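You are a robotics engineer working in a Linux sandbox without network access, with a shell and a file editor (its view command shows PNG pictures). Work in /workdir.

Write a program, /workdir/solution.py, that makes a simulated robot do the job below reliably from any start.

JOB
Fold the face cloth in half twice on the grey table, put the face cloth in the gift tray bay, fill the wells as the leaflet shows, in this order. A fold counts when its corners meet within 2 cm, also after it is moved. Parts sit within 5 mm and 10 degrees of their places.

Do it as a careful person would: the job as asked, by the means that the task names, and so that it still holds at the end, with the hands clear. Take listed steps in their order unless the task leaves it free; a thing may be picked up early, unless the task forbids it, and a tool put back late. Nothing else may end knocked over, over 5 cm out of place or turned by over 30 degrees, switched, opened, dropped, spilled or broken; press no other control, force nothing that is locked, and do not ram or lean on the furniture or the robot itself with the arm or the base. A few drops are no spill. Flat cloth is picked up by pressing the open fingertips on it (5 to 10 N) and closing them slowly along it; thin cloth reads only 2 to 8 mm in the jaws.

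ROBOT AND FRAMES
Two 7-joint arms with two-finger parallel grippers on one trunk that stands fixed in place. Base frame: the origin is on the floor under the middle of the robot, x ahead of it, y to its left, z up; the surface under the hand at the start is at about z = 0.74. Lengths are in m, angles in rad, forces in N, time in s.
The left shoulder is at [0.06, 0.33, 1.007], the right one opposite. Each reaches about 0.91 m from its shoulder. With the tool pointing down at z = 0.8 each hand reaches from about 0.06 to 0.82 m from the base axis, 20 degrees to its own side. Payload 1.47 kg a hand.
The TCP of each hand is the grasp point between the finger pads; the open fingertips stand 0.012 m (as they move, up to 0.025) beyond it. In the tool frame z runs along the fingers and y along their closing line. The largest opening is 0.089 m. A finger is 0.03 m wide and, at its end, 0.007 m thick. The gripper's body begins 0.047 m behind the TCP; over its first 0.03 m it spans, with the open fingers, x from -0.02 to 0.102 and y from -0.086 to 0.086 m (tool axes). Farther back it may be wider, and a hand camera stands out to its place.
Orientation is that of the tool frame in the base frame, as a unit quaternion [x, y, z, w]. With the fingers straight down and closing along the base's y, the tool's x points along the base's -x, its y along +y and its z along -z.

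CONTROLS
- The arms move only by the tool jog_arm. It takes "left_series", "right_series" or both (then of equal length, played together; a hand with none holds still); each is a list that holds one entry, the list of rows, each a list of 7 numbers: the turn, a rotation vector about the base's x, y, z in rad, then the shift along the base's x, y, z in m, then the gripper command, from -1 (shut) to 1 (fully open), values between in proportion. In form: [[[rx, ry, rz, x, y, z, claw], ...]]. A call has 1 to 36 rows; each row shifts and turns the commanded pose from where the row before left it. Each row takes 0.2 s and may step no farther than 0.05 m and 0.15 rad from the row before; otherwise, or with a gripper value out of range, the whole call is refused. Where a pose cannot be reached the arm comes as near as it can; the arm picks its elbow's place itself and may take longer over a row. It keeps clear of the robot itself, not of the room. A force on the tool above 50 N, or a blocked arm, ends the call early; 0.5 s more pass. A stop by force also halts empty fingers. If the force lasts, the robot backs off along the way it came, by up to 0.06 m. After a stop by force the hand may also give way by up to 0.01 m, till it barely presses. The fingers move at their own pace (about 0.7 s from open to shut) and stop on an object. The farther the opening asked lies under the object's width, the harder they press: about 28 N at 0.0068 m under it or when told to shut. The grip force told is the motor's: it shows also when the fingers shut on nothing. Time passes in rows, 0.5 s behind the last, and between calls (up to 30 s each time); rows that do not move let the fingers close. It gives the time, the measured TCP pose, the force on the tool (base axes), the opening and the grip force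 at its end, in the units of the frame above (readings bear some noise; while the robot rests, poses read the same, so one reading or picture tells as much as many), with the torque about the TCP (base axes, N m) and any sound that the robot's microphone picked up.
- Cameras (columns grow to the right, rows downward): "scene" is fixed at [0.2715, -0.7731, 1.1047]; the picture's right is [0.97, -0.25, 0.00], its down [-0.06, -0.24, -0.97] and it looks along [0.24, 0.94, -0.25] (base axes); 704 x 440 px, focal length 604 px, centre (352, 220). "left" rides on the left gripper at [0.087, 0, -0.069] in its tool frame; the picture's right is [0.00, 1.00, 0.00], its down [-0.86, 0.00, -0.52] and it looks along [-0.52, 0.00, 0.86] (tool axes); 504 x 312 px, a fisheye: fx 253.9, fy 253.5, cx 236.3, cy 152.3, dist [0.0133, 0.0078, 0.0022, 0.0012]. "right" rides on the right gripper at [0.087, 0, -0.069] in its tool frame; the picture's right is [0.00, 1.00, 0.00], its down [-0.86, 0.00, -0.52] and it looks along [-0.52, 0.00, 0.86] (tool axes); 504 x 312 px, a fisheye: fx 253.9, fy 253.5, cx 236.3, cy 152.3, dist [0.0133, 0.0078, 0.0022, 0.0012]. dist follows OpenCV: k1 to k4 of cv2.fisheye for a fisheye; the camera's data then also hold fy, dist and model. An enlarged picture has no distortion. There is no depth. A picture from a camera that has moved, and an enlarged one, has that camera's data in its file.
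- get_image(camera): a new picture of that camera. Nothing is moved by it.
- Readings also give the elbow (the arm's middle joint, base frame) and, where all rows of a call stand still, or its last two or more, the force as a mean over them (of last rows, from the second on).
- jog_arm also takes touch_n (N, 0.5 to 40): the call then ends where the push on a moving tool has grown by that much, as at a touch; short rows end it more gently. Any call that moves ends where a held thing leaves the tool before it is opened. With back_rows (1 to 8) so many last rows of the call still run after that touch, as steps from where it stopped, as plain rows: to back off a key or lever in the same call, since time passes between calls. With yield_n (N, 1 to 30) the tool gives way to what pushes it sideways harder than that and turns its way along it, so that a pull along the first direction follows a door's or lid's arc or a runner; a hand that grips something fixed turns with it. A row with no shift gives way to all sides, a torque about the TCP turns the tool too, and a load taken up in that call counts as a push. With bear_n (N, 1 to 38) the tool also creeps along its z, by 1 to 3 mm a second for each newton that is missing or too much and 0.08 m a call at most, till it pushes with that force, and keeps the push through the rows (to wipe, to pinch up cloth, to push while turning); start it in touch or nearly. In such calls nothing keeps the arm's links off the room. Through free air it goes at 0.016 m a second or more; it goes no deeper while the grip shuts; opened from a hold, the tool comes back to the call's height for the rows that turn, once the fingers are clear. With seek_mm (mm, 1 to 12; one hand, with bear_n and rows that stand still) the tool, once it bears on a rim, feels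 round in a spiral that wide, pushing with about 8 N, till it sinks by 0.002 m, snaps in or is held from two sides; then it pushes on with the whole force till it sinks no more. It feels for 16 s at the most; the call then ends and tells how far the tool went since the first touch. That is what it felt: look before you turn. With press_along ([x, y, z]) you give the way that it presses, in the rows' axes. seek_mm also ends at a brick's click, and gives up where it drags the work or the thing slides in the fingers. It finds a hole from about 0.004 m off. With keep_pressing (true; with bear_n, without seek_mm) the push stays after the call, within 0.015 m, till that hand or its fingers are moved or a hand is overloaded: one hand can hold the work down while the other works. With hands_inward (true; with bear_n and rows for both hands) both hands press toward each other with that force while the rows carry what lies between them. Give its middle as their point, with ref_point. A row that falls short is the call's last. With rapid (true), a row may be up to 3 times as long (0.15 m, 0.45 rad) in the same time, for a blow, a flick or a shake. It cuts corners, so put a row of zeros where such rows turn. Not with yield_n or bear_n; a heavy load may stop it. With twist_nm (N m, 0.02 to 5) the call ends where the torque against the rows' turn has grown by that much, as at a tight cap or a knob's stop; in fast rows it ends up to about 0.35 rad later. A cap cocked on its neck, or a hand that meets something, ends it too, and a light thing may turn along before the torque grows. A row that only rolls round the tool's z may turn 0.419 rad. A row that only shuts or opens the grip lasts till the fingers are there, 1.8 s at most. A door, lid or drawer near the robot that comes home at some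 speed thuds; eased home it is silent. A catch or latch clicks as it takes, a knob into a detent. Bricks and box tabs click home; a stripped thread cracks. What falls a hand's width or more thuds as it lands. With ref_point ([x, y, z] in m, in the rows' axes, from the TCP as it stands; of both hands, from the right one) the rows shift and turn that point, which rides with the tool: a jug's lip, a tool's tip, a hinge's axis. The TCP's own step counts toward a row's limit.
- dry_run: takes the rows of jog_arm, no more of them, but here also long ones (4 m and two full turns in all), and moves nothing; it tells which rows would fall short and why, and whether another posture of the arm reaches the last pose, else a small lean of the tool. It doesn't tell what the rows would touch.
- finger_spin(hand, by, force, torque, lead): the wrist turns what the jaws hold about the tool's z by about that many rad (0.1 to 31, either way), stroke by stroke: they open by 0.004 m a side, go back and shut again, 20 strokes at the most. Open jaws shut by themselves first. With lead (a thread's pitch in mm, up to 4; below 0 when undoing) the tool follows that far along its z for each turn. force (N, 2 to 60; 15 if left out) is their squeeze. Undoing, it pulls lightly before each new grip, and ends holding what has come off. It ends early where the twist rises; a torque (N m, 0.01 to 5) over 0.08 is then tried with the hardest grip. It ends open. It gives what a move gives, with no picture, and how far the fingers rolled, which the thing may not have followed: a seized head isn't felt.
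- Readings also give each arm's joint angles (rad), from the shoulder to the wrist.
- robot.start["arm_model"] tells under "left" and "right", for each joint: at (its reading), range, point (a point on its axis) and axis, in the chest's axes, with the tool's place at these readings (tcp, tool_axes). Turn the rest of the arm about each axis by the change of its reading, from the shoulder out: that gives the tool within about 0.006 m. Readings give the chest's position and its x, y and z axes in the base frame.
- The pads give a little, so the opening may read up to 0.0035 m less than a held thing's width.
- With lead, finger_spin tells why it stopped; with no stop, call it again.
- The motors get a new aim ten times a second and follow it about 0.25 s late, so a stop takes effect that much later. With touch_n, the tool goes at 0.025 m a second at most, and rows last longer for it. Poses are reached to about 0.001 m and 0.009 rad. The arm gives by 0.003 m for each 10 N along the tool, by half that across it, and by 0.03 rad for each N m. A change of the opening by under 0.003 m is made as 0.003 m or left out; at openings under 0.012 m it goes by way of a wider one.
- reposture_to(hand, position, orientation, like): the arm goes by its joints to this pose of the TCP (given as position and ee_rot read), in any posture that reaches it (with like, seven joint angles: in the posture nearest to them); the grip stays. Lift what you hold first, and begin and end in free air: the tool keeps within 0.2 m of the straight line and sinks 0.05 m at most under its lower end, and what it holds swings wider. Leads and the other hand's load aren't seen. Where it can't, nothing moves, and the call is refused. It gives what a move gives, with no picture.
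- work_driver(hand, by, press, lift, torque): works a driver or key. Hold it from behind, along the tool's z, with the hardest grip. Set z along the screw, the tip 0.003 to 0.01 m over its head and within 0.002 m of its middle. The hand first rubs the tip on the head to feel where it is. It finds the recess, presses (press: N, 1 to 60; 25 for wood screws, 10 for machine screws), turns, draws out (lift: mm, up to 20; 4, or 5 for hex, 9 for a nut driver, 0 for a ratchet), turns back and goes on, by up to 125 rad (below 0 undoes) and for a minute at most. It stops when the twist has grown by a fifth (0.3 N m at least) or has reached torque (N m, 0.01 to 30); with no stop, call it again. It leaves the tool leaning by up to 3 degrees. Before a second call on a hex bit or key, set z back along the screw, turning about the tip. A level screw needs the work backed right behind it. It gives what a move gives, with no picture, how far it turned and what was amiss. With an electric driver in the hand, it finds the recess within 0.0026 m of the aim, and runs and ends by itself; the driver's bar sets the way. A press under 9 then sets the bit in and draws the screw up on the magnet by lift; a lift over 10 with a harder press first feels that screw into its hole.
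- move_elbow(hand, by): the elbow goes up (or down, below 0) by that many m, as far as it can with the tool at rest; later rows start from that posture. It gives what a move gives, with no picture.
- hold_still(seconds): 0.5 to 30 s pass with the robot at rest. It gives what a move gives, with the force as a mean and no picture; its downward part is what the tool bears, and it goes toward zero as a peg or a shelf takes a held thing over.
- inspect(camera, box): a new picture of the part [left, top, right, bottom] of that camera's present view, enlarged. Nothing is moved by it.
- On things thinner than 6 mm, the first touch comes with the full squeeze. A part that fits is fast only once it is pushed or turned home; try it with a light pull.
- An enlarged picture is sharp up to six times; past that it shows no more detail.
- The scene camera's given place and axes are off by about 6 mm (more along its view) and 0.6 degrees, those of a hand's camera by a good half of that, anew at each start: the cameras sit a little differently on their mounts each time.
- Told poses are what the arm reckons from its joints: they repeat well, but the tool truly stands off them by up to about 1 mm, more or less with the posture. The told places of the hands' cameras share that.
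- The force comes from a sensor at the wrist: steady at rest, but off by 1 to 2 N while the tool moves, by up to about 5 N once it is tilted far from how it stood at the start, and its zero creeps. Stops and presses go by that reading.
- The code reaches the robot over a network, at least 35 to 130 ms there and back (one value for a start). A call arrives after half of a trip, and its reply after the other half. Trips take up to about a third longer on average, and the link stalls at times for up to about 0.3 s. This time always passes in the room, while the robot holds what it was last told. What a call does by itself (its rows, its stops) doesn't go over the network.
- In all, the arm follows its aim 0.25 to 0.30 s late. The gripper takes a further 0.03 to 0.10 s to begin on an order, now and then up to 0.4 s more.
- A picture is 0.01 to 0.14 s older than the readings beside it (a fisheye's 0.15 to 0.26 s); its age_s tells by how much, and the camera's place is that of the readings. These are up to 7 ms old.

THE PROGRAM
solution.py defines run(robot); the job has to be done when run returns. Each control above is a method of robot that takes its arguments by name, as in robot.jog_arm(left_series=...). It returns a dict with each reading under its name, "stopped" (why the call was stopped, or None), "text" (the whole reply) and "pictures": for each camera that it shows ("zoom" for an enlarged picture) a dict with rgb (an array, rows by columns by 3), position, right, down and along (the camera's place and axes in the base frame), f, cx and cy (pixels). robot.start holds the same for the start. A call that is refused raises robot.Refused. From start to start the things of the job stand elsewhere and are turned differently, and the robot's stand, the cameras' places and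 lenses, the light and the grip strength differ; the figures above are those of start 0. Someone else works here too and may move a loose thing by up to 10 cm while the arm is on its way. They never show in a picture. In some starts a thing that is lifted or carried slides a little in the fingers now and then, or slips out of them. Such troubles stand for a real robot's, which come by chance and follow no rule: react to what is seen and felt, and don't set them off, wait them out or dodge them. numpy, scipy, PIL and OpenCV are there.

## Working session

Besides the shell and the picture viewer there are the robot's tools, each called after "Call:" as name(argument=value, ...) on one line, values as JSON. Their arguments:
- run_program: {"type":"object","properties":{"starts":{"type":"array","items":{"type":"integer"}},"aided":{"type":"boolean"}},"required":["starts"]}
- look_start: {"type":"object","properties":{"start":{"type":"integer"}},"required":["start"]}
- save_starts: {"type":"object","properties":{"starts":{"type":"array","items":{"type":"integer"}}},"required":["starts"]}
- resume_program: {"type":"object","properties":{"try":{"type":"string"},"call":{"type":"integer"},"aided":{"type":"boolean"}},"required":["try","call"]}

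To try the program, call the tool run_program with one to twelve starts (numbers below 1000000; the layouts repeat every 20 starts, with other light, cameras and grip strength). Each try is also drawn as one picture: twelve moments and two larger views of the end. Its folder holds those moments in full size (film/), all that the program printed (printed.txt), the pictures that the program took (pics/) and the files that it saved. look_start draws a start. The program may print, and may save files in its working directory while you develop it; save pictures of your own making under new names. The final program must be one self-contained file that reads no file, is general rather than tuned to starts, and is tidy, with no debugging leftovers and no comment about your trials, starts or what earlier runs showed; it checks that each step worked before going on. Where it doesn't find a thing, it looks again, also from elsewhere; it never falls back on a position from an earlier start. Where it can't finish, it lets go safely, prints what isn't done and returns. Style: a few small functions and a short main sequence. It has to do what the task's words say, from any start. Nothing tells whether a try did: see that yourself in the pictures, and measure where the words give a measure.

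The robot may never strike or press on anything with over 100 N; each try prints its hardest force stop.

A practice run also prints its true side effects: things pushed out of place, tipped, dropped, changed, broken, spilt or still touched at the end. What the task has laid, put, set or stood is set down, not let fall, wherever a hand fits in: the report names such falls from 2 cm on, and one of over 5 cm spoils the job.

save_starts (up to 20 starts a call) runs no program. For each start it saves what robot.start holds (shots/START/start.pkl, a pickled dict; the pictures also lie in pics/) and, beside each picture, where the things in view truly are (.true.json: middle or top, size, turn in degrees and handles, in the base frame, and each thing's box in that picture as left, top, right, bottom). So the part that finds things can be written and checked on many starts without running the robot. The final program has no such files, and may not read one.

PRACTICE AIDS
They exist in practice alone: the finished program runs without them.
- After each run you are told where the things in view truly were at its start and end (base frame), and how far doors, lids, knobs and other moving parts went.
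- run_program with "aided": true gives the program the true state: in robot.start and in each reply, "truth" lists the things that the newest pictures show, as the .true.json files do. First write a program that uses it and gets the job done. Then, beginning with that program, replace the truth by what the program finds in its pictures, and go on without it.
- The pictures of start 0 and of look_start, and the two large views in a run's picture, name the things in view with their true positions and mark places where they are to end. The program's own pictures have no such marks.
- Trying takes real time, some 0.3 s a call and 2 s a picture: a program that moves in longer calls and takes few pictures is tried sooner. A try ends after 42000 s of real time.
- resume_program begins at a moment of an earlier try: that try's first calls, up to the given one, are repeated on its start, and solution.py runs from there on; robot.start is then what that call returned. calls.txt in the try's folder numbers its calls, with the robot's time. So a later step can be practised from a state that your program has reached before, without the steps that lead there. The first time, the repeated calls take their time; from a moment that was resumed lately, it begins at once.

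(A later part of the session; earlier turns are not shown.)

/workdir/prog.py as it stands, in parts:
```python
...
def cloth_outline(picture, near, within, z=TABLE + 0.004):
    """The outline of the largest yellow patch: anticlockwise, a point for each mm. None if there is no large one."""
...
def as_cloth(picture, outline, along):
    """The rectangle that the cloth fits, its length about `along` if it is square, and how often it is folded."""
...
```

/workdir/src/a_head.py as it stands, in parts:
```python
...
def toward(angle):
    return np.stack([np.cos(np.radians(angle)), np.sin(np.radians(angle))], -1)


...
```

Call:
run_program(starts=[5,25,45,6,26,3,23,1,180,182,185,188], aided=true)

```text
start 5: the program ran to its end; ended at 413 s after 307 calls; force stops 0; side effects: none; picture: runs/032_start5/film.png
truly, at the start (base frame, m): face cloth middle [0.66, 0.334, 0.76], its own corners [[0.676, 0.407, 0.743], [0.604, 0.344, 0.743], [0.636, 0.193, 0.743], [0.762, 0.394, 0.744]], 36% lying open; grey table top [0.809, 0.311, 0.74], turned -90.0 degrees; gift tray bay top [0.726, 0.091, 0.744], turned -90.0 degrees; yellow guest soap middle [0.448, 0.199, 0.752], turned -61.0 degrees; orange guest soap middle [0.483, 0.058, 0.752], turned 109.0 degrees; red guest soap middle [0.527, 0.186, 0.752], turned 51.0 degrees; purple guest soap middle [0.5, -0.133, 0.752], turned 105.0 degrees; blue guest soap middle [0.58, 0.029, 0.752], turned -26.0 degrees; green guest soap middle [0.569, -0.047, 0.752], turned -19.0 degrees; bath oil vial middle [0.53, 0.118, 0.774], turned -94.0 degrees; bath oil vial middle [0.505, -0.079, 0.774], turned -17.0 degrees; lip balm stick middle [0.487, 0.116, 0.772], turned -113.0 degrees; lip balm stick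 middle [0.557, -0.124, 0.772], turned 95.0 degrees; lip balm stick middle [0.505, -0.008, 0.772], turned 20.0 degrees; yellow soap strip middle [0.699, -0.236, 0.747], turned -1.0 degrees; gift tray middle [0.726, 0.013, 0.752], turned -90.0 degrees
truly, at the end (base frame, m): face cloth middle [0.66, 0.334, 0.76], its own corners [[0.676, 0.407, 0.743], [0.604, 0.344, 0.743], [0.636, 0.193, 0.743], [0.762, 0.394, 0.744]], 36% lying open; grey table top [0.809, 0.311, 0.74], turned -90.0 degrees; gift tray bay top [0.73, 0.091, 0.744], turned -90.0 degrees; yellow guest soap middle [0.791, -0.031, 0.756], turned -62.0 degrees; orange guest soap middle [0.731, -0.031, 0.756], turned 29.0 degrees; red guest soap middle [0.67, -0.032, 0.756], turned 1.0 degrees; purple guest soap middle [0.792, -0.087, 0.756], turned 55.0 degrees; blue guest soap middle [0.732, -0.086, 0.756], turned -29.0 degrees; green guest soap middle [0.671, -0.087, 0.756], turned -40.0 degrees; bath oil vial middle [0.766, -0.135, 0.778], turned -94.0 degrees; bath oil vial middle [0.806, -0.135, 0.778], turned -18.0 degrees; lip balm stick middle [0.655, -0.136, 0.776], turned -113.0 degrees; lip balm stick middle [0.727, -0.135, 0.776], turned 95.0 degrees; lip balm stick middle [0.692, -0.137, 0.776], turned 21.0 degrees; gift tray middle [0.73, 0.014, 0.752], turned -90.0 degrees; yellow soap strip middle [0.699, -0.236, 0.747], turned -1.0 degrees

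start 25: the program ran to its end; ended at 371 s after 284 calls; force stops 0; side effects: none; picture: runs/032_start25/film.png
truly, at the start (base frame, m): face cloth middle [0.66, 0.334, 0.76], its own corners [[0.676, 0.407, 0.743], [0.604, 0.344, 0.743], [0.636, 0.193, 0.743], [0.762, 0.394, 0.744]], 36% lying open; grey table top [0.809, 0.311, 0.74], turned -90.0 degrees; gift tray bay top [0.726, 0.091, 0.744], turned -90.0 degrees; yellow guest soap middle [0.448, 0.199, 0.752], turned -61.0 degrees; orange guest soap middle [0.483, 0.058, 0.752], turned 109.0 degrees; red guest soap middle [0.527, 0.186, 0.752], turned 51.0 degrees; purple guest soap middle [0.5, -0.133, 0.752], turned 105.0 degrees; blue guest soap middle [0.58, 0.029, 0.752], turned -26.0 degrees; green guest soap middle [0.569, -0.047, 0.752], turned -19.0 degrees; bath oil vial middle [0.53, 0.118, 0.774], turned -94.0 degrees; bath oil vial middle [0.505, -0.079, 0.774], turned -17.0 degrees; lip balm stick middle [0.487, 0.116, 0.772], turned -113.0 degrees; lip balm stick middle [0.557, -0.124, 0.772], turned 95.0 degrees; lip balm stick middle [0.505, -0.008, 0.772], turned 20.0 degrees; yellow soap strip middle [0.699, -0.236, 0.747], turned -1.0 degrees; purple soap strip middle [0.699, -0.279, 0.747], turned 0.0 degrees
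truly, at the end (base frame, m): face cloth middle [0.66, 0.334, 0.76], its own corners [[0.676, 0.407, 0.743], [0.604, 0.344, 0.743], [0.636, 0.193, 0.743], [0.762, 0.394, 0.744]], 36% lying open; grey table top [0.809, 0.311, 0.74], turned -90.0 degrees; gift tray bay top [0.727, 0.092, 0.744], turned -90.0 degrees; yellow guest soap middle [0.787, -0.03, 0.756], turned -61.0 degrees; orange guest soap middle [0.726, -0.03, 0.756], turned 29.0 degrees; red guest soap middle [0.667, -0.03, 0.756], turned 2.0 degrees; purple guest soap middle [0.787, -0.086, 0.756], turned 56.0 degrees; blue guest soap middle [0.728, -0.086, 0.756], turned -31.0 degrees; green guest soap middle [0.667, -0.086, 0.756], turned -39.0 degrees; bath oil vial middle [0.762, -0.134, 0.778], turned -95.0 degrees; bath oil vial middle [0.8, -0.135, 0.778], turned -18.0 degrees; lip balm stick middle [0.651, -0.135, 0.776], turned -113.0 degrees; lip balm stick middle [0.723, -0.135, 0.776], turned 95.0 degrees; lip balm stick middle [0.687, -0.134, 0.776], turned 20.0 degrees; gift tray middle [0.727, 0.014, 0.752], turned -90.0 degrees; yellow soap strip middle [0.699, -0.236, 0.747], turned -1.0 degrees

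start 45: the program ran to its end; ended at 382 s after 273 calls; force stops 0; side effects: none; picture: runs/032_start45/film.png
truly, at the start (base frame, m): face cloth middle [0.66, 0.334, 0.76], its own corners [[0.676, 0.407, 0.743], [0.604, 0.344, 0.743], [0.636, 0.192, 0.743], [0.762, 0.394, 0.744]], 36% lying open; grey table top [0.809, 0.311, 0.74], turned -90.0 degrees; gift tray bay top [0.726, 0.09, 0.744], turned -90.0 degrees; yellow guest soap middle [0.449, 0.199, 0.752], turned -61.0 degrees; orange guest soap middle [0.483, 0.058, 0.752], turned 109.0 degrees; red guest soap middle [0.527, 0.186, 0.752], turned 51.0 degrees; purple guest soap middle [0.5, -0.134, 0.752], turned 105.0 degrees; blue guest soap middle [0.58, 0.029, 0.752], turned -26.0 degrees; green guest soap middle [0.569, -0.048, 0.752], turned -19.0 degrees; bath oil vial middle [0.53, 0.118, 0.774], turned -94.0 degrees; bath oil vial middle [0.505, -0.079, 0.774], turned -17.0 degrees; lip balm stick middle [0.487, 0.116, 0.772], turned -113.0 degrees; lip balm stick middle [0.557, -0.124, 0.772], turned 95.0 degrees; lip balm stick middle [0.505, -0.008, 0.772], turned 20.0 degrees; yellow soap strip middle [0.699, -0.236, 0.747], turned -1.0 degrees; purple soap strip middle [0.699, -0.28, 0.747], turned 0.0 degrees
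truly, at the end (base frame, m): face cloth middle [0.66, 0.334, 0.76], its own corners [[0.676, 0.407, 0.743], [0.604, 0.344, 0.743], [0.636, 0.192, 0.743], [0.762, 0.394, 0.744]], 36% lying open; grey table top [0.809, 0.311, 0.74], turned -90.0 degrees; gift tray bay top [0.729, 0.091, 0.744], turned -90.0 degrees; yellow guest soap middle [0.79, -0.03, 0.756], turned -61.0 degrees; orange guest soap middle [0.73, -0.031, 0.756], turned 29.0 degrees; red guest soap middle [0.67, -0.031, 0.756], turned 2.0 degrees; purple guest soap middle [0.79, -0.087, 0.756], turned 55.0 degrees; blue guest soap middle [0.729, -0.086, 0.756], turned -31.0 degrees; green guest soap middle [0.67, -0.087, 0.756], turned -40.0 degrees; bath oil vial middle [0.764, -0.135, 0.778], turned -95.0 degrees; bath oil vial middle [0.805, -0.136, 0.778], turned -16.0 degrees; lip balm stick middle [0.655, -0.136, 0.776], turned -113.0 degrees; lip balm stick middle [0.727, -0.135, 0.776], turned 95.0 degrees; lip balm stick middle [0.69, -0.134, 0.776], turned 20.0 degrees; gift tray middle [0.729, 0.014, 0.752], turned -90.0 degrees; yellow soap strip middle [0.699, -0.236, 0.747], turned -1.0 degrees

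start 6: the program ran to its end; ended at 392 s after 307 calls; force stops 0; side effects: none; picture: runs/032_start6/film.png
truly, at the start (base frame, m): face cloth middle [0.66, 0.334, 0.76], its own corners [[0.676, 0.407, 0.743], [0.604, 0.344, 0.743], [0.636, 0.193, 0.743], [0.762, 0.394, 0.744]], 36% lying open; grey table top [0.809, 0.311, 0.74], turned -90.0 degrees; gift tray bay top [0.726, 0.091, 0.744], turned -90.0 degrees; yellow guest soap middle [0.476, 0.134, 0.752], turned 97.0 degrees; orange guest soap middle [0.54, 0.046, 0.752], turned -81.0 degrees; red guest soap middle [0.571, 0.127, 0.752], turned -24.0 degrees; purple guest soap middle [0.586, -0.137, 0.752], turned -163.0 degrees; blue guest soap middle [0.459, -0.03, 0.752], turned 6.0 degrees; green guest soap middle [0.557, -0.02, 0.752], turned -103.0 degrees; bath oil vial middle [0.53, -0.085, 0.774], turned 2.0 degrees; bath oil vial middle [0.457, -0.141, 0.774], turned 156.0 degrees; lip balm stick middle [0.555, 0.197, 0.772], turned 36.0 degrees; lip balm stick middle [0.511, -0.165, 0.772], turned -50.0 degrees; lip balm stick middle [0.462, 0.083, 0.772], turned -50.0 degrees; gift tray middle [0.726, 0.013, 0.752], turned -90.0 degrees
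truly, at the end (base frame, m): face cloth middle [0.66, 0.334, 0.76], its own corners [[0.676, 0.407, 0.743], [0.604, 0.344, 0.743], [0.636, 0.193, 0.743], [0.762, 0.394, 0.744]], 36% lying open; grey table top [0.809, 0.311, 0.74], turned -90.0 degrees; gift tray bay top [0.726, 0.091, 0.744], turned -90.0 degrees; yellow guest soap middle [0.787, -0.031, 0.756], turned 32.0 degrees; orange guest soap middle [0.726, -0.031, 0.756], turned -31.0 degrees; red guest soap middle [0.667, -0.03, 0.756], turned 7.0 degrees; purple guest soap middle [0.786, -0.085, 0.756], turned -152.0 degrees; blue guest soap middle [0.728, -0.085, 0.756], turned 1.0 degrees; green guest soap middle [0.666, -0.087, 0.756], turned -123.0 degrees; bath oil vial middle [0.801, -0.135, 0.778], turned 3.0 degrees; bath oil vial middle [0.761, -0.136, 0.778], turned 156.0 degrees; lip balm stick middle [0.651, -0.136, 0.776], turned 36.0 degrees; lip balm stick middle [0.722, -0.134, 0.776], turned -50.0 degrees; lip balm stick middle [0.687, -0.135, 0.776], turned -51.0 degrees; gift tray middle [0.727, 0.014, 0.752], turned -90.0 degrees; yellow soap strip middle [0.699, -0.236, 0.747], turned -1.0 degrees

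start 26: the program ran to its end; ended at 346 s after 270 calls; force stops 0; side effects: none; picture: runs/032_start26/film.png
truly, at the start (base frame, m): face cloth middle [0.66, 0.334, 0.76], its own corners [[0.676, 0.407, 0.743], [0.604, 0.344, 0.743], [0.636, 0.192, 0.743], [0.762, 0.394, 0.744]], 36% lying open; grey table top [0.809, 0.311, 0.74], turned -90.0 degrees; gift tray bay top [0.726, 0.09, 0.744], turned -90.0 degrees; yellow guest soap middle [0.476, 0.134, 0.752], turned 97.0 degrees; orange guest soap middle [0.54, 0.046, 0.752], turned -81.0 degrees; red guest soap middle [0.571, 0.127, 0.752], turned -24.0 degrees; purple guest soap middle [0.586, -0.137, 0.752], turned -163.0 degrees; blue guest soap middle [0.459, -0.031, 0.752], turned 6.0 degrees; green guest soap middle [0.557, -0.02, 0.752], turned -103.0 degrees; bath oil vial middle [0.53, -0.085, 0.774], turned 2.0 degrees; bath oil vial middle [0.457, -0.142, 0.774], turned 156.0 degrees; lip balm stick middle [0.555, 0.197, 0.772], turned 36.0 degrees; lip balm stick middle [0.511, -0.165, 0.772], turned -50.0 degrees; lip balm stick middle [0.462, 0.083, 0.772], turned -50.0 degrees; yellow soap strip middle [0.699, -0.236, 0.747], turned -1.0 degrees; gift tray middle [0.726, 0.013, 0.752], turned -90.0 degrees
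truly, at the end (base frame, m): face cloth middle [0.66, 0.334, 0.76], its own corners [[0.676, 0.407, 0.743], [0.604, 0.344, 0.743], [0.636, 0.192, 0.743], [0.762, 0.394, 0.744]], 36% lying open; grey table top [0.809, 0.311, 0.74], turned -90.0 degrees; gift tray bay top [0.727, 0.091, 0.744], turned -90.0 degrees; yellow guest soap middle [0.788, -0.031, 0.756], turned 31.0 degrees; orange guest soap middle [0.726, -0.032, 0.756], turned -31.0 degrees; red guest soap middle [0.667, -0.031, 0.756], turned 2.0 degrees; purple guest soap middle [0.787, -0.087, 0.756], turned -154.0 degrees; blue guest soap middle [0.728, -0.086, 0.756], turned 2.0 degrees; green guest soap middle [0.668, -0.087, 0.756], turned -122.0 degrees; bath oil vial middle [0.801, -0.135, 0.778], turned 2.0 degrees; bath oil vial middle [0.761, -0.137, 0.778], turned 156.0 degrees; lip balm stick middle [0.651, -0.136, 0.776], turned 36.0 degrees; lip balm stick middle [0.724, -0.135, 0.776], turned -50.0 degrees; lip balm stick middle [0.687, -0.136, 0.776], turned -50.0 degrees; gift tray middle [0.727, 0.013, 0.752], turned -90.0 degrees; yellow soap strip middle [0.699, -0.236, 0.747], turned -1.0 degrees

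start 3: the program ran to its end; ended at 372 s after 276 calls; force stops 0; side effects: none; picture: runs/032_start3/film.png
truly, at the start (base frame, m): face cloth middle [0.61, 0.384, 0.76], its own corners [[0.626, 0.457, 0.743], [0.554, 0.394, 0.743], [0.586, 0.242, 0.743], [0.712, 0.444, 0.744]], 36% lying open; grey table top [0.759, 0.361, 0.74], turned -90.0 degrees; gift tray bay top [0.676, 0.14, 0.744], turned -90.0 degrees; yellow guest soap middle [0.463, 0.241, 0.752], turned -67.0 degrees; orange guest soap middle [0.444, -0.084, 0.752], turned -134.0 degrees; red guest soap middle [0.509, 0.167, 0.752], turned 169.0 degrees; purple guest soap middle [0.524, 0.06, 0.752], turned 170.0 degrees; blue guest soap middle [0.428, 0.052, 0.752], turned -47.0 degrees; green guest soap middle [0.528, 0.244, 0.752], turned -91.0 degrees; bath oil vial middle [0.411, 0.139, 0.774], turned 178.0 degrees; bath oil vial middle [0.436, -0.019, 0.774], turned 98.0 degrees; lip balm stick middle [0.4, 0.233, 0.772], turned -170.0 degrees; lip balm stick middle [0.442, 0.181, 0.772], turned -96.0 degrees; lip balm stick middle [0.479, -0.018, 0.772], turned 16.0 degrees; yellow soap strip middle [0.649, -0.186, 0.747], turned -1.0 degrees; purple soap strip middle [0.649, -0.23, 0.747], turned 0.0 degrees
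truly, at the end (base frame, m): face cloth middle [0.61, 0.384, 0.76], its own corners [[0.627, 0.457, 0.743], [0.554, 0.394, 0.743], [0.586, 0.242, 0.743], [0.712, 0.444, 0.744]], 36% lying open; grey table top [0.759, 0.361, 0.74], turned -90.0 degrees; gift tray bay top [0.678, 0.142, 0.744], turned -90.0 degrees; yellow guest soap middle [0.739, 0.02, 0.756], turned -92.0 degrees; orange guest soap middle [0.679, 0.02, 0.756], turned -178.0 degrees; red guest soap middle [0.618, 0.02, 0.756], turned 179.0 degrees; purple guest soap middle [0.739, -0.034, 0.756], turned -180.0 degrees; blue guest soap middle [0.679, -0.035, 0.756], turned -2.0 degrees; green guest soap middle [0.619, -0.036, 0.756], turned -128.0 degrees; bath oil vial middle [0.712, -0.083, 0.778], turned 172.0 degrees; bath oil vial middle [0.753, -0.083, 0.778], turned 97.0 degrees; lip balm stick middle [0.603, -0.085, 0.776], turned -170.0 degrees; lip balm stick middle [0.639, -0.085, 0.776], turned -96.0 degrees; lip balm stick middle [0.675, -0.085, 0.776], turned 16.0 degrees; gift tray middle [0.679, 0.065, 0.752], turned -90.0 degrees; yellow soap strip middle [0.649, -0.186, 0.747], turned -1.0 degrees

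start 23: the program ran to its end; ended at 349 s after 270 calls; force stops 0; side effects: none; picture: runs/032_start23/film.png
truly, at the start (base frame, m): face cloth middle [0.61, 0.384, 0.76], its own corners [[0.626, 0.457, 0.743], [0.554, 0.394, 0.743], [0.586, 0.242, 0.743], [0.712, 0.444, 0.744]], 36% lying open; grey table top [0.759, 0.361, 0.74], turned -90.0 degrees; gift tray bay top [0.676, 0.14, 0.744], turned -90.0 degrees; yellow guest soap middle [0.463, 0.241, 0.752], turned -67.0 degrees; orange guest soap middle [0.444, -0.084, 0.752], turned -134.0 degrees; red guest soap middle [0.509, 0.167, 0.752], turned 169.0 degrees; purple guest soap middle [0.524, 0.06, 0.752], turned 170.0 degrees; blue guest soap middle [0.428, 0.052, 0.752], turned -47.0 degrees; green guest soap middle [0.528, 0.244, 0.752], turned -91.0 degrees; bath oil vial middle [0.411, 0.139, 0.774], turned 178.0 degrees; bath oil vial middle [0.436, -0.019, 0.774], turned 98.0 degrees; lip balm stick middle [0.4, 0.233, 0.772], turned -170.0 degrees; lip balm stick middle [0.442, 0.181, 0.772], turned -96.0 degrees; lip balm stick middle [0.479, -0.018, 0.772], turned 16.0 degrees; yellow soap strip middle [0.649, -0.186, 0.747], turned -1.0 degrees; gift tray middle [0.676, 0.063, 0.752], turned -90.0 degrees
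truly, at the end (base frame, m): face cloth middle [0.61, 0.384, 0.76], its own corners [[0.626, 0.457, 0.743], [0.554, 0.394, 0.743], [0.586, 0.242, 0.743], [0.712, 0.444, 0.744]], 36% lying open; grey table top [0.759, 0.361, 0.74], turned -90.0 degrees; gift tray bay top [0.678, 0.141, 0.744], turned -90.0 degrees; yellow guest soap middle [0.738, 0.019, 0.756], turned -92.0 degrees; orange guest soap middle [0.678, 0.019, 0.756], turned -179.0 degrees; red guest soap middle [0.617, 0.019, 0.756], turned 179.0 degrees; purple guest soap middle [0.737, -0.036, 0.756], turned -180.0 degrees; blue guest soap middle [0.677, -0.036, 0.756], turned -2.0 degrees; green guest soap middle [0.618, -0.036, 0.756], turned -128.0 degrees; bath oil vial middle [0.712, -0.085, 0.778], turned 167.0 degrees; bath oil vial middle [0.751, -0.086, 0.778], turned 97.0 degrees; lip balm stick middle [0.601, -0.084, 0.776], turned -170.0 degrees; lip balm stick middle [0.637, -0.086, 0.776], turned -96.0 degrees; lip balm stick middle [0.673, -0.086, 0.776], turned 16.0 degrees; gift tray middle [0.678, 0.064, 0.752], turned -90.0 degrees; yellow soap strip middle [0.649, -0.186, 0.747], turned -1.0 degrees

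start 1: the program ran to its end; ended at 349 s after 273 calls; force stops 0; side effects: none; picture: runs/032_start1/film.png
truly, at the start (base frame, m): face cloth middle [0.66, 0.234, 0.76], its own corners [[0.676, 0.307, 0.743], [0.604, 0.244, 0.743], [0.636, 0.093, 0.743], [0.762, 0.294, 0.744]], 36% lying open; grey table top [0.809, 0.211, 0.74], turned -90.0 degrees; gift tray bay top [0.726, -0.009, 0.744], turned -90.0 degrees; yellow guest soap middle [0.579, 0.034, 0.752], turned 156.0 degrees; orange guest soap middle [0.525, -0.276, 0.752], turned 79.0 degrees; red guest soap middle [0.568, 0.101, 0.752], turned -31.0 degrees; purple guest soap middle [0.497, 0.105, 0.752], turned -23.0 degrees; blue guest soap middle [0.516, -0.14, 0.752], turned 87.0 degrees; green guest soap middle [0.54, -0.044, 0.752], turned -143.0 degrees; bath oil vial middle [0.569, -0.222, 0.774], turned 165.0 degrees; bath oil vial middle [0.47, -0.245, 0.774], turned 148.0 degrees; lip balm stick middle [0.568, -0.128, 0.772], turned 81.0 degrees; lip balm stick middle [0.463, -0.183, 0.772], turned -126.0 degrees; lip balm stick middle [0.463, -0.071, 0.772], turned 82.0 degrees; yellow soap strip middle [0.699, -0.336, 0.747], turned -1.0 degrees; purple soap strip middle [0.699, -0.379, 0.747], turned 0.0 degrees
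truly, at the end (base frame, m): face cloth middle [0.66, 0.234, 0.76], its own corners [[0.676, 0.307, 0.743], [0.604, 0.244, 0.743], [0.636, 0.093, 0.743], [0.762, 0.294, 0.744]], 36% lying open; grey table top [0.809, 0.211, 0.74], turned -90.0 degrees; gift tray bay top [0.727, -0.009, 0.744], turned -90.0 degrees; yellow guest soap middle [0.787, -0.131, 0.756], turned 151.0 degrees; orange guest soap middle [0.728, -0.131, 0.756], turned 59.0 degrees; red guest soap middle [0.667, -0.131, 0.756], turned 4.0 degrees; purple guest soap middle [0.788, -0.186, 0.756], turned -27.0 degrees; blue guest soap middle [0.728, -0.186, 0.756], turned 92.0 degrees; green guest soap middle [0.668, -0.187, 0.756], turned -149.0 degrees; bath oil vial middle [0.801, -0.236, 0.778], turned 166.0 degrees; bath oil vial middle [0.763, -0.235, 0.778], turned 147.0 degrees; lip balm stick middle [0.725, -0.236, 0.776], turned 81.0 degrees; lip balm stick middle [0.687, -0.236, 0.776], turned -126.0 degrees; lip balm stick middle [0.653, -0.236, 0.776], turned 83.0 degrees; gift tray middle [0.727, -0.086, 0.752], turned -90.0 degrees; yellow soap strip middle [0.699, -0.336, 0.747], turned -1.0 degrees

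start 180: the program ran to its end; ended at 386 s after 304 calls; force stops 0; side effects: none; picture: runs/032_start180/film.png
truly, at the start (base frame, m): face cloth middle [0.56, 0.334, 0.76], its own corners [[0.576, 0.407, 0.743], [0.504, 0.344, 0.743], [0.536, 0.192, 0.743], [0.662, 0.394, 0.744]], 36% lying open; grey table top [0.709, 0.311, 0.74], turned -90.0 degrees; gift tray bay top [0.626, 0.09, 0.744], turned -90.0 degrees; yellow guest soap middle [0.447, 0.114, 0.752], turned 146.0 degrees; orange guest soap middle [0.39, 0.038, 0.752], turned 7.0 degrees; red guest soap middle [0.371, 0.165, 0.752], turned -145.0 degrees; purple guest soap middle [0.429, -0.128, 0.752], turned -21.0 degrees; blue guest soap middle [0.405, -0.046, 0.752], turned -168.0 degrees; green guest soap middle [0.49, -0.047, 0.752], turned 86.0 degrees; bath oil vial middle [0.432, 0.182, 0.774], turned 108.0 degrees; bath oil vial middle [0.367, -0.132, 0.774], turned -144.0 degrees; lip balm stick middle [0.492, 0.181, 0.772], turned 75.0 degrees; lip balm stick middle [0.473, 0.042, 0.772], turned -123.0 degrees; lip balm stick middle [0.347, -0.022, 0.772], turned 83.0 degrees; yellow soap strip middle [0.599, -0.236, 0.747], turned -1.0 degrees; gift tray middle [0.626, 0.013, 0.752], turned -90.0 degrees
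truly, at the end (base frame, m): face cloth middle [0.56, 0.334, 0.76], its own corners [[0.577, 0.407, 0.743], [0.504, 0.344, 0.743], [0.536, 0.192, 0.743], [0.662, 0.394, 0.744]], 36% lying open; grey table top [0.709, 0.311, 0.74], turned -90.0 degrees; gift tray bay top [0.629, 0.091, 0.744], turned -89.0 degrees; yellow guest soap middle [0.69, -0.03, 0.756], turned -175.0 degrees; orange guest soap middle [0.631, -0.03, 0.756], turned 3.0 degrees; red guest soap middle [0.57, -0.033, 0.756], turned -150.0 degrees; purple guest soap middle [0.691, -0.087, 0.756], turned -30.0 degrees; blue guest soap middle [0.632, -0.086, 0.756], turned -177.0 degrees; green guest soap middle [0.571, -0.087, 0.756], turned 27.0 degrees; bath oil vial middle [0.664, -0.134, 0.778], turned 108.0 degrees; bath oil vial middle [0.706, -0.134, 0.778], turned -144.0 degrees; lip balm stick middle [0.555, -0.136, 0.776], turned 79.0 degrees; lip balm stick middle [0.626, -0.136, 0.776], turned -122.0 degrees; lip balm stick middle [0.592, -0.135, 0.776], turned 83.0 degrees; gift tray middle [0.63, 0.014, 0.752], turned -89.0 degrees; yellow soap strip middle [0.599, -0.236, 0.747], turned -1.0 degrees

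start 182: the program ran to its end; ended at 349 s after 269 calls; force stops 0; side effects: none; picture: runs/032_start182/film.png
truly, at the start (base frame, m): face cloth middle [0.61, 0.284, 0.76], its own corners [[0.626, 0.357, 0.743], [0.554, 0.294, 0.743], [0.586, 0.143, 0.743], [0.712, 0.344, 0.744]], 36% lying open; grey table top [0.759, 0.261, 0.74], turned -90.0 degrees; gift tray bay top [0.676, 0.041, 0.744], turned -90.0 degrees; yellow guest soap middle [0.409, 0.197, 0.752], turned 153.0 degrees; orange guest soap middle [0.458, 0.011, 0.752], turned 97.0 degrees; red guest soap middle [0.521, 0.134, 0.752], turned 71.0 degrees; purple guest soap middle [0.533, -0.155, 0.752], turned 90.0 degrees; blue guest soap middle [0.467, -0.161, 0.752], turned 133.0 degrees; green guest soap middle [0.528, -0.061, 0.752], turned -51.0 degrees; bath oil vial middle [0.436, 0.096, 0.774], turned -52.0 degrees; bath oil vial middle [0.423, -0.103, 0.774], turned 77.0 degrees; lip balm stick middle [0.435, -0.046, 0.772], turned 33.0 degrees; lip balm stick middle [0.508, -0.003, 0.772], turned -85.0 degrees; lip balm stick middle [0.47, -0.1, 0.772], turned 134.0 degrees; yellow soap strip middle [0.649, -0.286, 0.747], turned -1.0 degrees; purple soap strip middle [0.649, -0.329, 0.747], turned 0.0 degrees
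truly, at the end (base frame, m): face cloth middle [0.61, 0.284, 0.76], its own corners [[0.626, 0.357, 0.743], [0.554, 0.294, 0.743], [0.586, 0.143, 0.743], [0.712, 0.344, 0.744]], 36% lying open; grey table top [0.759, 0.261, 0.74], turned -90.0 degrees; gift tray bay top [0.677, 0.04, 0.744], turned -90.0 degrees; yellow guest soap middle [0.738, -0.082, 0.756], turned 153.0 degrees; orange guest soap middle [0.678, -0.082, 0.756], turned 81.0 degrees; red guest soap middle [0.619, -0.083, 0.756], turned 64.0 degrees; purple guest soap middle [0.737, -0.138, 0.756], turned 90.0 degrees; blue guest soap middle [0.677, -0.137, 0.756], turned 172.0 degrees; green guest soap middle [0.617, -0.137, 0.756], turned -30.0 degrees; bath oil vial middle [0.712, -0.185, 0.778], turned -52.0 degrees; bath oil vial middle [0.753, -0.186, 0.778], turned 77.0 degrees; lip balm stick middle [0.602, -0.186, 0.776], turned 33.0 degrees; lip balm stick middle [0.638, -0.186, 0.776], turned -85.0 degrees; lip balm stick middle [0.673, -0.185, 0.776], turned 134.0 degrees; gift tray middle [0.677, -0.037, 0.752], turned -90.0 degrees; yellow soap strip middle [0.649, -0.286, 0.747], turned -1.0 degrees

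start 185: the program ran to its end; ended at 361 s after 269 calls; force stops 0; side effects: none; picture: runs/032_start185/film.png
truly, at the start (base frame, m): face cloth middle [0.66, 0.334, 0.76], its own corners [[0.676, 0.407, 0.743], [0.604, 0.344, 0.743], [0.636, 0.193, 0.743], [0.762, 0.394, 0.744]], 36% lying open; grey table top [0.809, 0.311, 0.74], turned -90.0 degrees; gift tray bay top [0.726, 0.091, 0.744], turned -90.0 degrees; yellow guest soap middle [0.448, 0.199, 0.752], turned -61.0 degrees; orange guest soap middle [0.483, 0.058, 0.752], turned 109.0 degrees; red guest soap middle [0.527, 0.186, 0.752], turned 51.0 degrees; purple guest soap middle [0.5, -0.133, 0.752], turned 105.0 degrees; blue guest soap middle [0.58, 0.029, 0.752], turned -26.0 degrees; green guest soap middle [0.569, -0.047, 0.752], turned -19.0 degrees; bath oil vial middle [0.53, 0.118, 0.774], turned -94.0 degrees; bath oil vial middle [0.505, -0.079, 0.774], turned -17.0 degrees; lip balm stick middle [0.487, 0.116, 0.772], turned -113.0 degrees; lip balm stick middle [0.557, -0.124, 0.772], turned 95.0 degrees; lip balm stick middle [0.505, -0.008, 0.772], turned 20.0 degrees; gift tray middle [0.726, 0.013, 0.752], turned -90.0 degrees; yellow soap strip middle [0.699, -0.236, 0.747], turned -1.0 degrees
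truly, at the end (base frame, m): face cloth middle [0.66, 0.334, 0.76], its own corners [[0.676, 0.407, 0.743], [0.604, 0.344, 0.743], [0.636, 0.193, 0.743], [0.762, 0.394, 0.744]], 36% lying open; grey table top [0.809, 0.311, 0.74], turned -90.0 degrees; gift tray bay top [0.726, 0.091, 0.744], turned -90.0 degrees; yellow guest soap middle [0.787, -0.03, 0.756], turned -61.0 degrees; orange guest soap middle [0.728, -0.032, 0.756], turned 28.0 degrees; red guest soap middle [0.667, -0.032, 0.756], turned 1.0 degrees; purple guest soap middle [0.787, -0.086, 0.756], turned 55.0 degrees; blue guest soap middle [0.728, -0.085, 0.756], turned -29.0 degrees; green guest soap middle [0.667, -0.087, 0.756], turned -39.0 degrees; bath oil vial middle [0.76, -0.134, 0.778], turned -96.0 degrees; bath oil vial middle [0.8, -0.136, 0.778], turned -18.0 degrees; lip balm stick middle [0.651, -0.136, 0.776], turned -113.0 degrees; lip balm stick middle [0.723, -0.135, 0.776], turned 94.0 degrees; lip balm stick middle [0.686, -0.137, 0.776], turned 20.0 degrees; gift tray middle [0.726, 0.013, 0.752], turned -90.0 degrees; yellow soap strip middle [0.699, -0.236, 0.747], turned -1.0 degrees

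start 188: the program ran to its end; ended at 371 s after 290 calls; force stops 0; side effects: none; picture: runs/032_start188/film.png
truly, at the start (base frame, m): face cloth middle [0.61, 0.234, 0.76], its own corners [[0.626, 0.307, 0.743], [0.554, 0.244, 0.743], [0.586, 0.093, 0.743], [0.712, 0.294, 0.744]], 36% lying open; grey table top [0.759, 0.211, 0.74], turned -90.0 degrees; gift tray bay top [0.676, -0.009, 0.744], turned -90.0 degrees; yellow guest soap middle [0.492, 0.019, 0.752], turned 163.0 degrees; orange guest soap middle [0.412, -0.001, 0.752], turned 79.0 degrees; red guest soap middle [0.521, 0.103, 0.752], turned 167.0 degrees; purple guest soap middle [0.441, -0.249, 0.752], turned -121.0 degrees; blue guest soap middle [0.433, -0.171, 0.752], turned -123.0 degrees; green guest soap middle [0.484, -0.107, 0.752], turned 81.0 degrees; bath oil vial middle [0.405, 0.172, 0.774], turned -11.0 degrees; bath oil vial middle [0.512, -0.037, 0.774], turned -44.0 degrees; lip balm stick middle [0.521, -0.229, 0.772], turned -156.0 degrees; lip balm stick middle [0.533, -0.104, 0.772], turned 28.0 degrees; lip balm stick middle [0.427, -0.096, 0.772], turned 53.0 degrees
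truly, at the end (base frame, m): face cloth middle [0.61, 0.234, 0.76], its own corners [[0.626, 0.307, 0.743], [0.554, 0.244, 0.743], [0.586, 0.093, 0.743], [0.712, 0.294, 0.744]], 36% lying open; grey table top [0.759, 0.211, 0.74], turned -90.0 degrees; gift tray bay top [0.676, -0.009, 0.744], turned -90.0 degrees; yellow guest soap middle [0.735, -0.132, 0.756], turned -153.0 degrees; orange guest soap middle [0.676, -0.131, 0.756], turned 89.0 degrees; red guest soap middle [0.617, -0.132, 0.756], turned -177.0 degrees; purple guest soap middle [0.735, -0.187, 0.756], turned -119.0 degrees; blue guest soap middle [0.676, -0.187, 0.756], turned -87.0 degrees; green guest soap middle [0.617, -0.188, 0.756], turned 62.0 degrees; bath oil vial middle [0.71, -0.236, 0.778], turned -11.0 degrees; bath oil vial middle [0.749, -0.235, 0.778], turned -44.0 degrees; lip balm stick middle [0.672, -0.237, 0.776], turned -158.0 degrees; lip balm stick middle [0.637, -0.235, 0.776], turned 29.0 degrees; lip balm stick middle [0.6, -0.236, 0.776], turned 53.0 degrees; gift tray middle [0.676, -0.087, 0.752], turned -90.0 degrees; yellow soap strip middle [0.649, -0.336, 0.747], turned -1.0 degrees
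```

```bash
cd /workdir; grep -H -E "LOST|COCK|False|Trace|PRINT|CAP|note_wells|move_aside|tip_over" runs/032_*/log.txt | cut -c10-190; echo; grep -h -A2 COCK runs/032_*/log.txt | grep PRESS; python - <<'E'
import glob,re,numpy as np,collections
D=collections.defaultdict(list)
for f in glob.glob('runs/032_*/log.txt'):
    for l in open(f):
        m=re.search(r'PRESS (\w+) lean (-?\d+) z(\S+) tilt (\d+) \| (\S+)\((-?\d+)N',l)
        if m and int(m[4])<3: D[(m[1] if m[1] in('vial','balm') else 'soap',int(m[2])>8)].append((float(m[5]),int(m[6])))
for k,v in sorted(D.items()):
    v=np.array(v); print(k,len(v),v.mean(0).round(1),v.min(0),v.max(0))
E
grep -h "insert" runs/032_start{5,25,45,6,26}/log.txt | grep -E "yellow|purple|vial"
```

```text
start180/log.txt:   COCK 270 foot z 6.2
start180/log.txt:   COCK 90 foot z 5.7
start180/log.txt:94-105 t=137 fill green False
start180/log.txt:   COCK 180 foot z 8.1
start182/log.txt:   COCK 90 foot z 5.1
start182/log.txt:   COCK 135 foot z 6.7
start182/log.txt:   COCK 0 foot z 5.0
start185/log.txt:   COCK 0 foot z 4.6
start185/log.txt:   COCK 0 foot z 4.8
start185/log.txt:   COCK 0 foot z 4.5
start188/log.txt:   COCK 135 foot z 5.8
start188/log.txt:   COCK 270 foot z 5.6
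start188/log.txt:   COCK 45 foot z 5.6
start188/log.txt:174-174 t=227 fill vial False
start5/log.txt:116-127 t=171 fill blue False
start6/log.txt:34-45 t=61 fill red False

   PRESS red lean 0 z-0.5 tilt 0 | 0.2(1N) True | 
   PRESS yellow lean 4 z-0.5 tilt 0 | -0.4(0N) True | 
   PRESS green lean 0 z-0.5 tilt 0 | -0.4(0N) True | 
   PRESS red lean 0 z-0.5 tilt 0 | -0.4(0N) True | 
   PRESS green lean 0 z-0.5 tilt 0 | -0.5(-0N) True | 
   PRESS purple lean 6 z-0.5 tilt 0 | -1.2(-0N) True | 
   PRESS orange lean 12 z-0.5 tilt 0 | -0.7(1N) True | 
   PRESS blue lean 8 z-0.5 tilt 0 | -1.7(-0N) True | 
   PRESS purple lean 21 z-0.5 tilt 0 | -0.8(0N) True | 
   PRESS red lean 0 z-0.5 tilt 0 | -1.4(0N) True | 
   PRESS orange lean 0 z-0.5 tilt 0 | -1.5(1N) True | 
   PRESS purple lean 4 z-0.5 tilt 0 | -2.1(1N) True | 
('balm', False) 36 [-0.6  0.4] [-1.5  0. ] [0.1 2. ]
('soap', False) 43 [-0.8  0.5] [-2.1  0. ] [0.3 2. ]
('soap', True) 29 [-0.4  0.6] [-1.2  0. ] [0.3 1. ]
('vial', False) 9 [-1.1  0.2] [-2.2  0. ] [-0.1  1. ]
('vial', True) 15 [-0.4  0.5] [-1.1  0. ] [0.2 1. ]
   90 yellow w37.7 [-0.6 -0.3 -5.1] tilt 2 insert True took 4.9 foot z 4.9
   186 purple w38.1 [ 1.4  0.  -0.7] tilt 1 insert True took 4.7 foot z 0.6
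   206 vial w18.4 [ 0.4 -0.5  0.2] tilt 1 insert True took 3.4 foot z 0.2
   226 vial w18.0 [-0.7  0.4  0.1] tilt 1 insert True took 3.4 foot z -0.0
   97 yellow w37.7 [ 0.5 -0.7 -0.5] tilt 0 insert True took 3.2 foot z 0.2
   163 purple w38.0 [3.6 0.  1.4] tilt 0 insert True took 12.6 foot z -0.4
   183 vial w18.3 [-1.  -0.7 -0.3] tilt 0 insert True took 3.8 foot z 0.1
   203 vial w18.0 [ 2.1 -0.2 -1.2] tilt 1 insert True took 3.4 foot z 1.1
   89 yellow w37.6 [0.8 0.4 0.3] tilt 0 insert True took 3.9 foot z -0.2
   149 purple w38.0 [ 1.9  0.1 -0.3] tilt 0 insert True took 3.4 foot z 0.1
   169 vial w18.2 [1.8 0.4 0.4] tilt 1 insert True took 3.8 foot z 0.2
   189 vial w18.2 [0.7 0.3 0.7] tilt 1 insert True took 3.4 foot z -0.1
   123 yellow w38.1 [ 0.3  0.8 -0.1] tilt 0 insert True took 3.4 foot z 0.2
   183 purple w37.4 [-0.5  0.6 -0.5] tilt 0 insert True took 3.1 foot z 0.2
   203 vial w18.5 [0.1 1.  0.5] tilt 0 insert True took 3.7 foot z 0.4
   223 vial w17.8 [-0.2 -0.4  1.2] tilt 1 insert True took 3.5 foot z -0.6
   89 yellow w38.0 [ 2.7 -0.2  0.4] tilt 1 insert True took 4.6 foot z -0.5
   149 purple w37.6 [ 0.3 -0.5 -0.1] tilt 0 insert True took 3.6 foot z -0.3
   169 vial w18.4 [0.9 0.5 0.7] tilt 0 insert True took 3.2 foot z -0.3
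   189 vial w18.0 [-0.6 -0.3  1.1] tilt 1 insert True took 3.3 foot z -0.3
```

```bash
cd /workdir; cat > t43.py <<'E'
import glob,re,sys,pickle,numpy as np, prog as P
np.set_printoptions(suppress=True,linewidth=200)
rows=[]
for d in sorted(sum([glob.glob('runs/%s_start*'%r) for r in sys.argv[1:]],[])):
    L=[l for l in open(d+'/log.txt') if ' cloth folds' in l]
    def load(l):
        n=int(l.split()[0]); p,tr,now=pickle.load(open(d+'/pic_%03d.pkl'%n,'rb')); p['rgb']=p['rgb'].astype(np.float32)
        return n,p,np.array([t for t in tr if t['name']=='face cloth'][0]['own_corners'])
    i=[k for k,l in enumerate(L) if 'folds 1 rag 0' in l]
    if not i or i[-1]+1>=len(L): continue
    n,p,c=load(L[i[-1]]); o=P.cloth_outline(p,p['point'][:2],.27,P.TABLE+.01); s=P.as_cloth(p,o,90)
    A=np.array([P.toward(s.along-90),P.toward(s.along)]); q=(c[:,:2]-s.middle)@A.T*1000
    n2,p2,c2=load(L[i[-1]+1]); q2=(c2[:,:2]-s.middle)@A.T*1000
    # order: bottom-left, bottom-right, top-right, top-left
    left=np.argsort(-q[:,1])[:2]; bl=left[c2[left,2].argmin()]; tl=left[c2[left,2].argmax()]
    br=[k for k in range(4) if k not in left and (k-bl)%2][0]; tr=6-bl-tl-br
    n3,p3,c3=load(L[-1]); e=(c3[:,:2]-c3[bl,:2])*1000
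    w=[re.search(r'left_width: ([\d.]+)',l) for l in open(d+'/texts.txt') if n<int(l.split()[0])<n2 and 'bear_n' in l]
    f=lambda v:'(%3.0f,%3.0f)'%tuple(v)
    sp=np.linalg.norm(e[:,None]-e[None],axis=2).max()
    print(d[5:].replace('_start',' ').ljust(8),'L%3.0f W%3.0f a%3.0f'%(s.length*1000,s.width*1000,s.along),'BL',f(q[bl]),'BR',f(q[br]),'Lf',f(q[tl]-q[bl]),'R',f(q[tr]-q[br]),'w',[round(float(x[1])*1000,1) for x in w],'| BLmv',f(q2[bl]-q[bl]),'top',f(q2[br]-q2[bl]),'3rd',f(q2[tr]-q2[bl]),'2nd',f(q2[tl]-q2[bl]),'| end',f(e[br]),f(e[tr]),f(e[tl]),'%.0f'%sp)
E
python t43.py 028 029 030
```

```text
029 114  L277 W137 a 92 BL ( 65,136) BR ( 66,-138) Lf ( -6,  2) R ( -3,  4) w [9.9] | BLmv ( -3,-18) top (  5,  5) 3rd ( -1, 18) 2nd ( -6,  2) | end (  6,  1) ( -2, 18) ( -5,  3) 19
029 120  L288 W141 a 95 BL ( 67,133) BR ( 58,-144) Lf ( -3,  6) R (  9, 13) w [9.2] | BLmv (  1,-14) top ( -4, 12) 3rd (  2, 17) 2nd ( -2,  7) | end ( -6, 17) (  0, 23) ( -1, 11) 23
029 122  L284 W138 a 95 BL ( 68,134) BR ( 59,-143) Lf ( -2,  7) R (  9, 13) w [8.8] | BLmv (  2,-17) top ( -5, 10) 3rd (  1, 14) 2nd ( -3,  8) | end ( -1,  4) (  1, 14) ( -1, 10) 14
029 124  L282 W138 a 93 BL ( 68,135) BR ( 62,-142) Lf ( -3,  4) R (  5,  9) w [9.9] | BLmv (  2,-16) top (  2, 10) 3rd (  3, 20) 2nd ( -1,  5) | end ( 13, -6) ( 11,  8) (  5,  1) 14
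029 131  L283 W138 a 95 BL ( 69,135) BR ( 58,-143) Lf ( -7,  7) R (  9, 14) w [9.6] | BLmv (  1,-16) top ( -4,  6) 3rd (  2, 13) 2nd ( -6,  8) | end (  0, -3) (  3,  8) ( -4,  7) 11
029 133  L281 W140 a 93 BL ( 67,136) BR ( 60,-141) Lf ( -4,  4) R (  7,  9) w [10.8] | BLmv (  4,-13) top ( -5,  1) 3rd ( -1, 11) 2nd ( -4,  4) | end ( -4, -6) ( -2,  8) (  0,  4) 14
029 134  L282 W139 a 91 BL ( 67,136) BR ( 67,-139) Lf (-11,  3) R ( -3,  7) w [10.6] | BLmv ( -0,-13) top (  2,  6) 3rd ( -3, 15) 2nd ( -9,  3) | end (  3,  4) ( -4, 17) ( -9,  6) 17
029 135  L284 W141 a 92 BL ( 65,135) BR ( 60,-142) Lf ( -2,  2) R (  6,  7) w [10.5] | BLmv (  3,-16) top ( -5,  8) 3rd ( -0, 18) 2nd ( -1,  3) | end ( -1,  7) (  2, 17) (  2,  5) 17
029 137  L287 W140 a 95 BL ( 68,134) BR ( 58,-143) Lf ( -6,  6) R (  9, 13) w [8.7] | BLmv (  2,-16) top ( -3, 10) 3rd (  3, 16) 2nd ( -4,  6) | end ( 15, -8) ( 16,  4) (  6,  1) 17
029 138  L289 W141 a 96 BL ( 67,131) BR ( 56,-144) Lf ( -3,  4) R ( 13, 11) w [8.8] | BLmv ( -2,-17) top ( -5, 15) 3rd (  8, 20) 2nd ( -1,  5) | end (-20, 59) ( -9, 64) (-36, 74) 82
029 154  L277 W139 a 88 BL ( 64,135) BR ( 63,-142) Lf ( -4,  4) R (-14, 12) w [10.9] | BLmv (  2,-14) top ( -1,  4) 3rd ( -6, 13) 2nd ( -4,  4) | end ( -1, -4) (-10,  8) ( -5,  5) 15
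029 168  L282 W138 a 93 BL ( 69,133) BR ( 62,-141) Lf ( -8,  4) R (  5, 10) w [10.9] | BLmv ( -1,-13) top (  0,  3) 3rd (  3, 11) 2nd ( -7,  4) | end (  8,-12) (  8,  0) (  1,  4) 17
030 120  L288 W141 a 94 BL ( 67,133) BR ( 59,-144) Lf ( -3,  5) R (  9, 13) w [11.2] | BLmv (  1,-13) top ( -1,  9) 3rd (  6, 15) 2nd ( -2,  6) | end ( -1,  6) (  3, 16) ( -1,  9) 16
030 122  L285 W139 a 95 BL ( 69,133) BR ( 58,-143) Lf ( -7,  8) R ( 10, 14) w [8.8] | BLmv (  1,-15) top ( -4,  6) 3rd (  2, 14) 2nd ( -8,  8) | end ( -4,  5) (  0, 16) ( -5,  9) 16
030 124  L284 W139 a 94 BL ( 67,133) BR ( 59,-145) Lf ( -5,  5) R (  8, 12) w [10.6] | BLmv (  3,-14) top ( -3, 11) 3rd (  1, 17) 2nd ( -3,  6) | end ( -3,  9) ( -1, 19) ( -2,  9) 19
030 131  L283 W138 a 95 BL ( 69,135) BR ( 59,-143) Lf ( -8,  5) R (  9, 13) w [10.9] | BLmv (  2,-16) top ( -6,  5) 3rd (  2, 12) 2nd ( -6,  6) | end ( -2, -4) (  2,  8) ( -1,  6) 13
030 135  L286 W140 a 94 BL ( 66,132) BR ( 57,-145) Lf ( -4,  6) R ( 10, 13) w [10.7] | BLmv (  2,-16) top ( -5, 12) 3rd (  2, 16) 2nd ( -1,  7) | end ( -3,  9) (  0, 17) ( -1,  9) 17
030 137  L286 W140 a 95 BL ( 68,134) BR ( 58,-143) Lf ( -5,  6) R (  9, 13) w [9.9] | BLmv (  2,-15) top ( -5,  6) 3rd (  1, 14) 2nd ( -5,  7) | end ( -4,  1) (  0, 12) ( -2,  6) 12
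030 138  L289 W140 a 96 BL ( 64,132) BR ( 56,-144) Lf ( -1,  5) R ( 13, 12) w [10.4] | BLmv ( -2,-15) top ( -3, 15) 3rd ( 10, 21) 2nd (  2,  6) | end ( -2, 11) (  7, 20) (  3,  7) 21
030 161  L286 W139 a 96 BL ( 69,134) BR ( 59,-142) Lf ( -5,  5) R ( 10, 12) w [10.3] | BLmv (  0,-15) top ( -6,  5) 3rd (  2, 11) 2nd ( -3,  5) | end ( -3, -2) (  1, 11) ( -1,  8) 14
030 163  L283 W139 a 93 BL ( 69,133) BR ( 61,-142) Lf ( -5,  3) R (  5,  9) w [10.8] | BLmv (  2,-12) top ( -3,  5) 3rd (  1, 13) 2nd ( -4,  4) | end ( -2,  2) (  0, 14) ( -1,  6) 14
030 166  L287 W140 a 94 BL ( 63,133) BR ( 57,-144) Lf (  2,  7) R (  9, 12) w [10.8] | BLmv (  2,-14) top ( -3,  5) 3rd (  4, 13) 2nd (  2,  7) | end (  1, -1) (  3, 12) (  3,  7) 13
030 167  L286 W140 a 95 BL ( 68,135) BR ( 58,-142) Lf ( -6,  4) R ( 10, 13) w [10.5] | BLmv (  2,-16) top ( -7,  6) 3rd (  0, 13) 2nd ( -5,  5) | end ( -6,  4) (  0, 15) ( -2,  8) 15
030 168  L286 W139 a 94 BL ( 67,134) BR ( 59,-144) Lf ( -6,  5) R (  9, 14) w [10.9] | BLmv (  1,-15) top ( -3,  5) 3rd (  4, 12) 2nd ( -4,  6) | end (  0, -3) (  3,  9) ( -2,  7) 12
```

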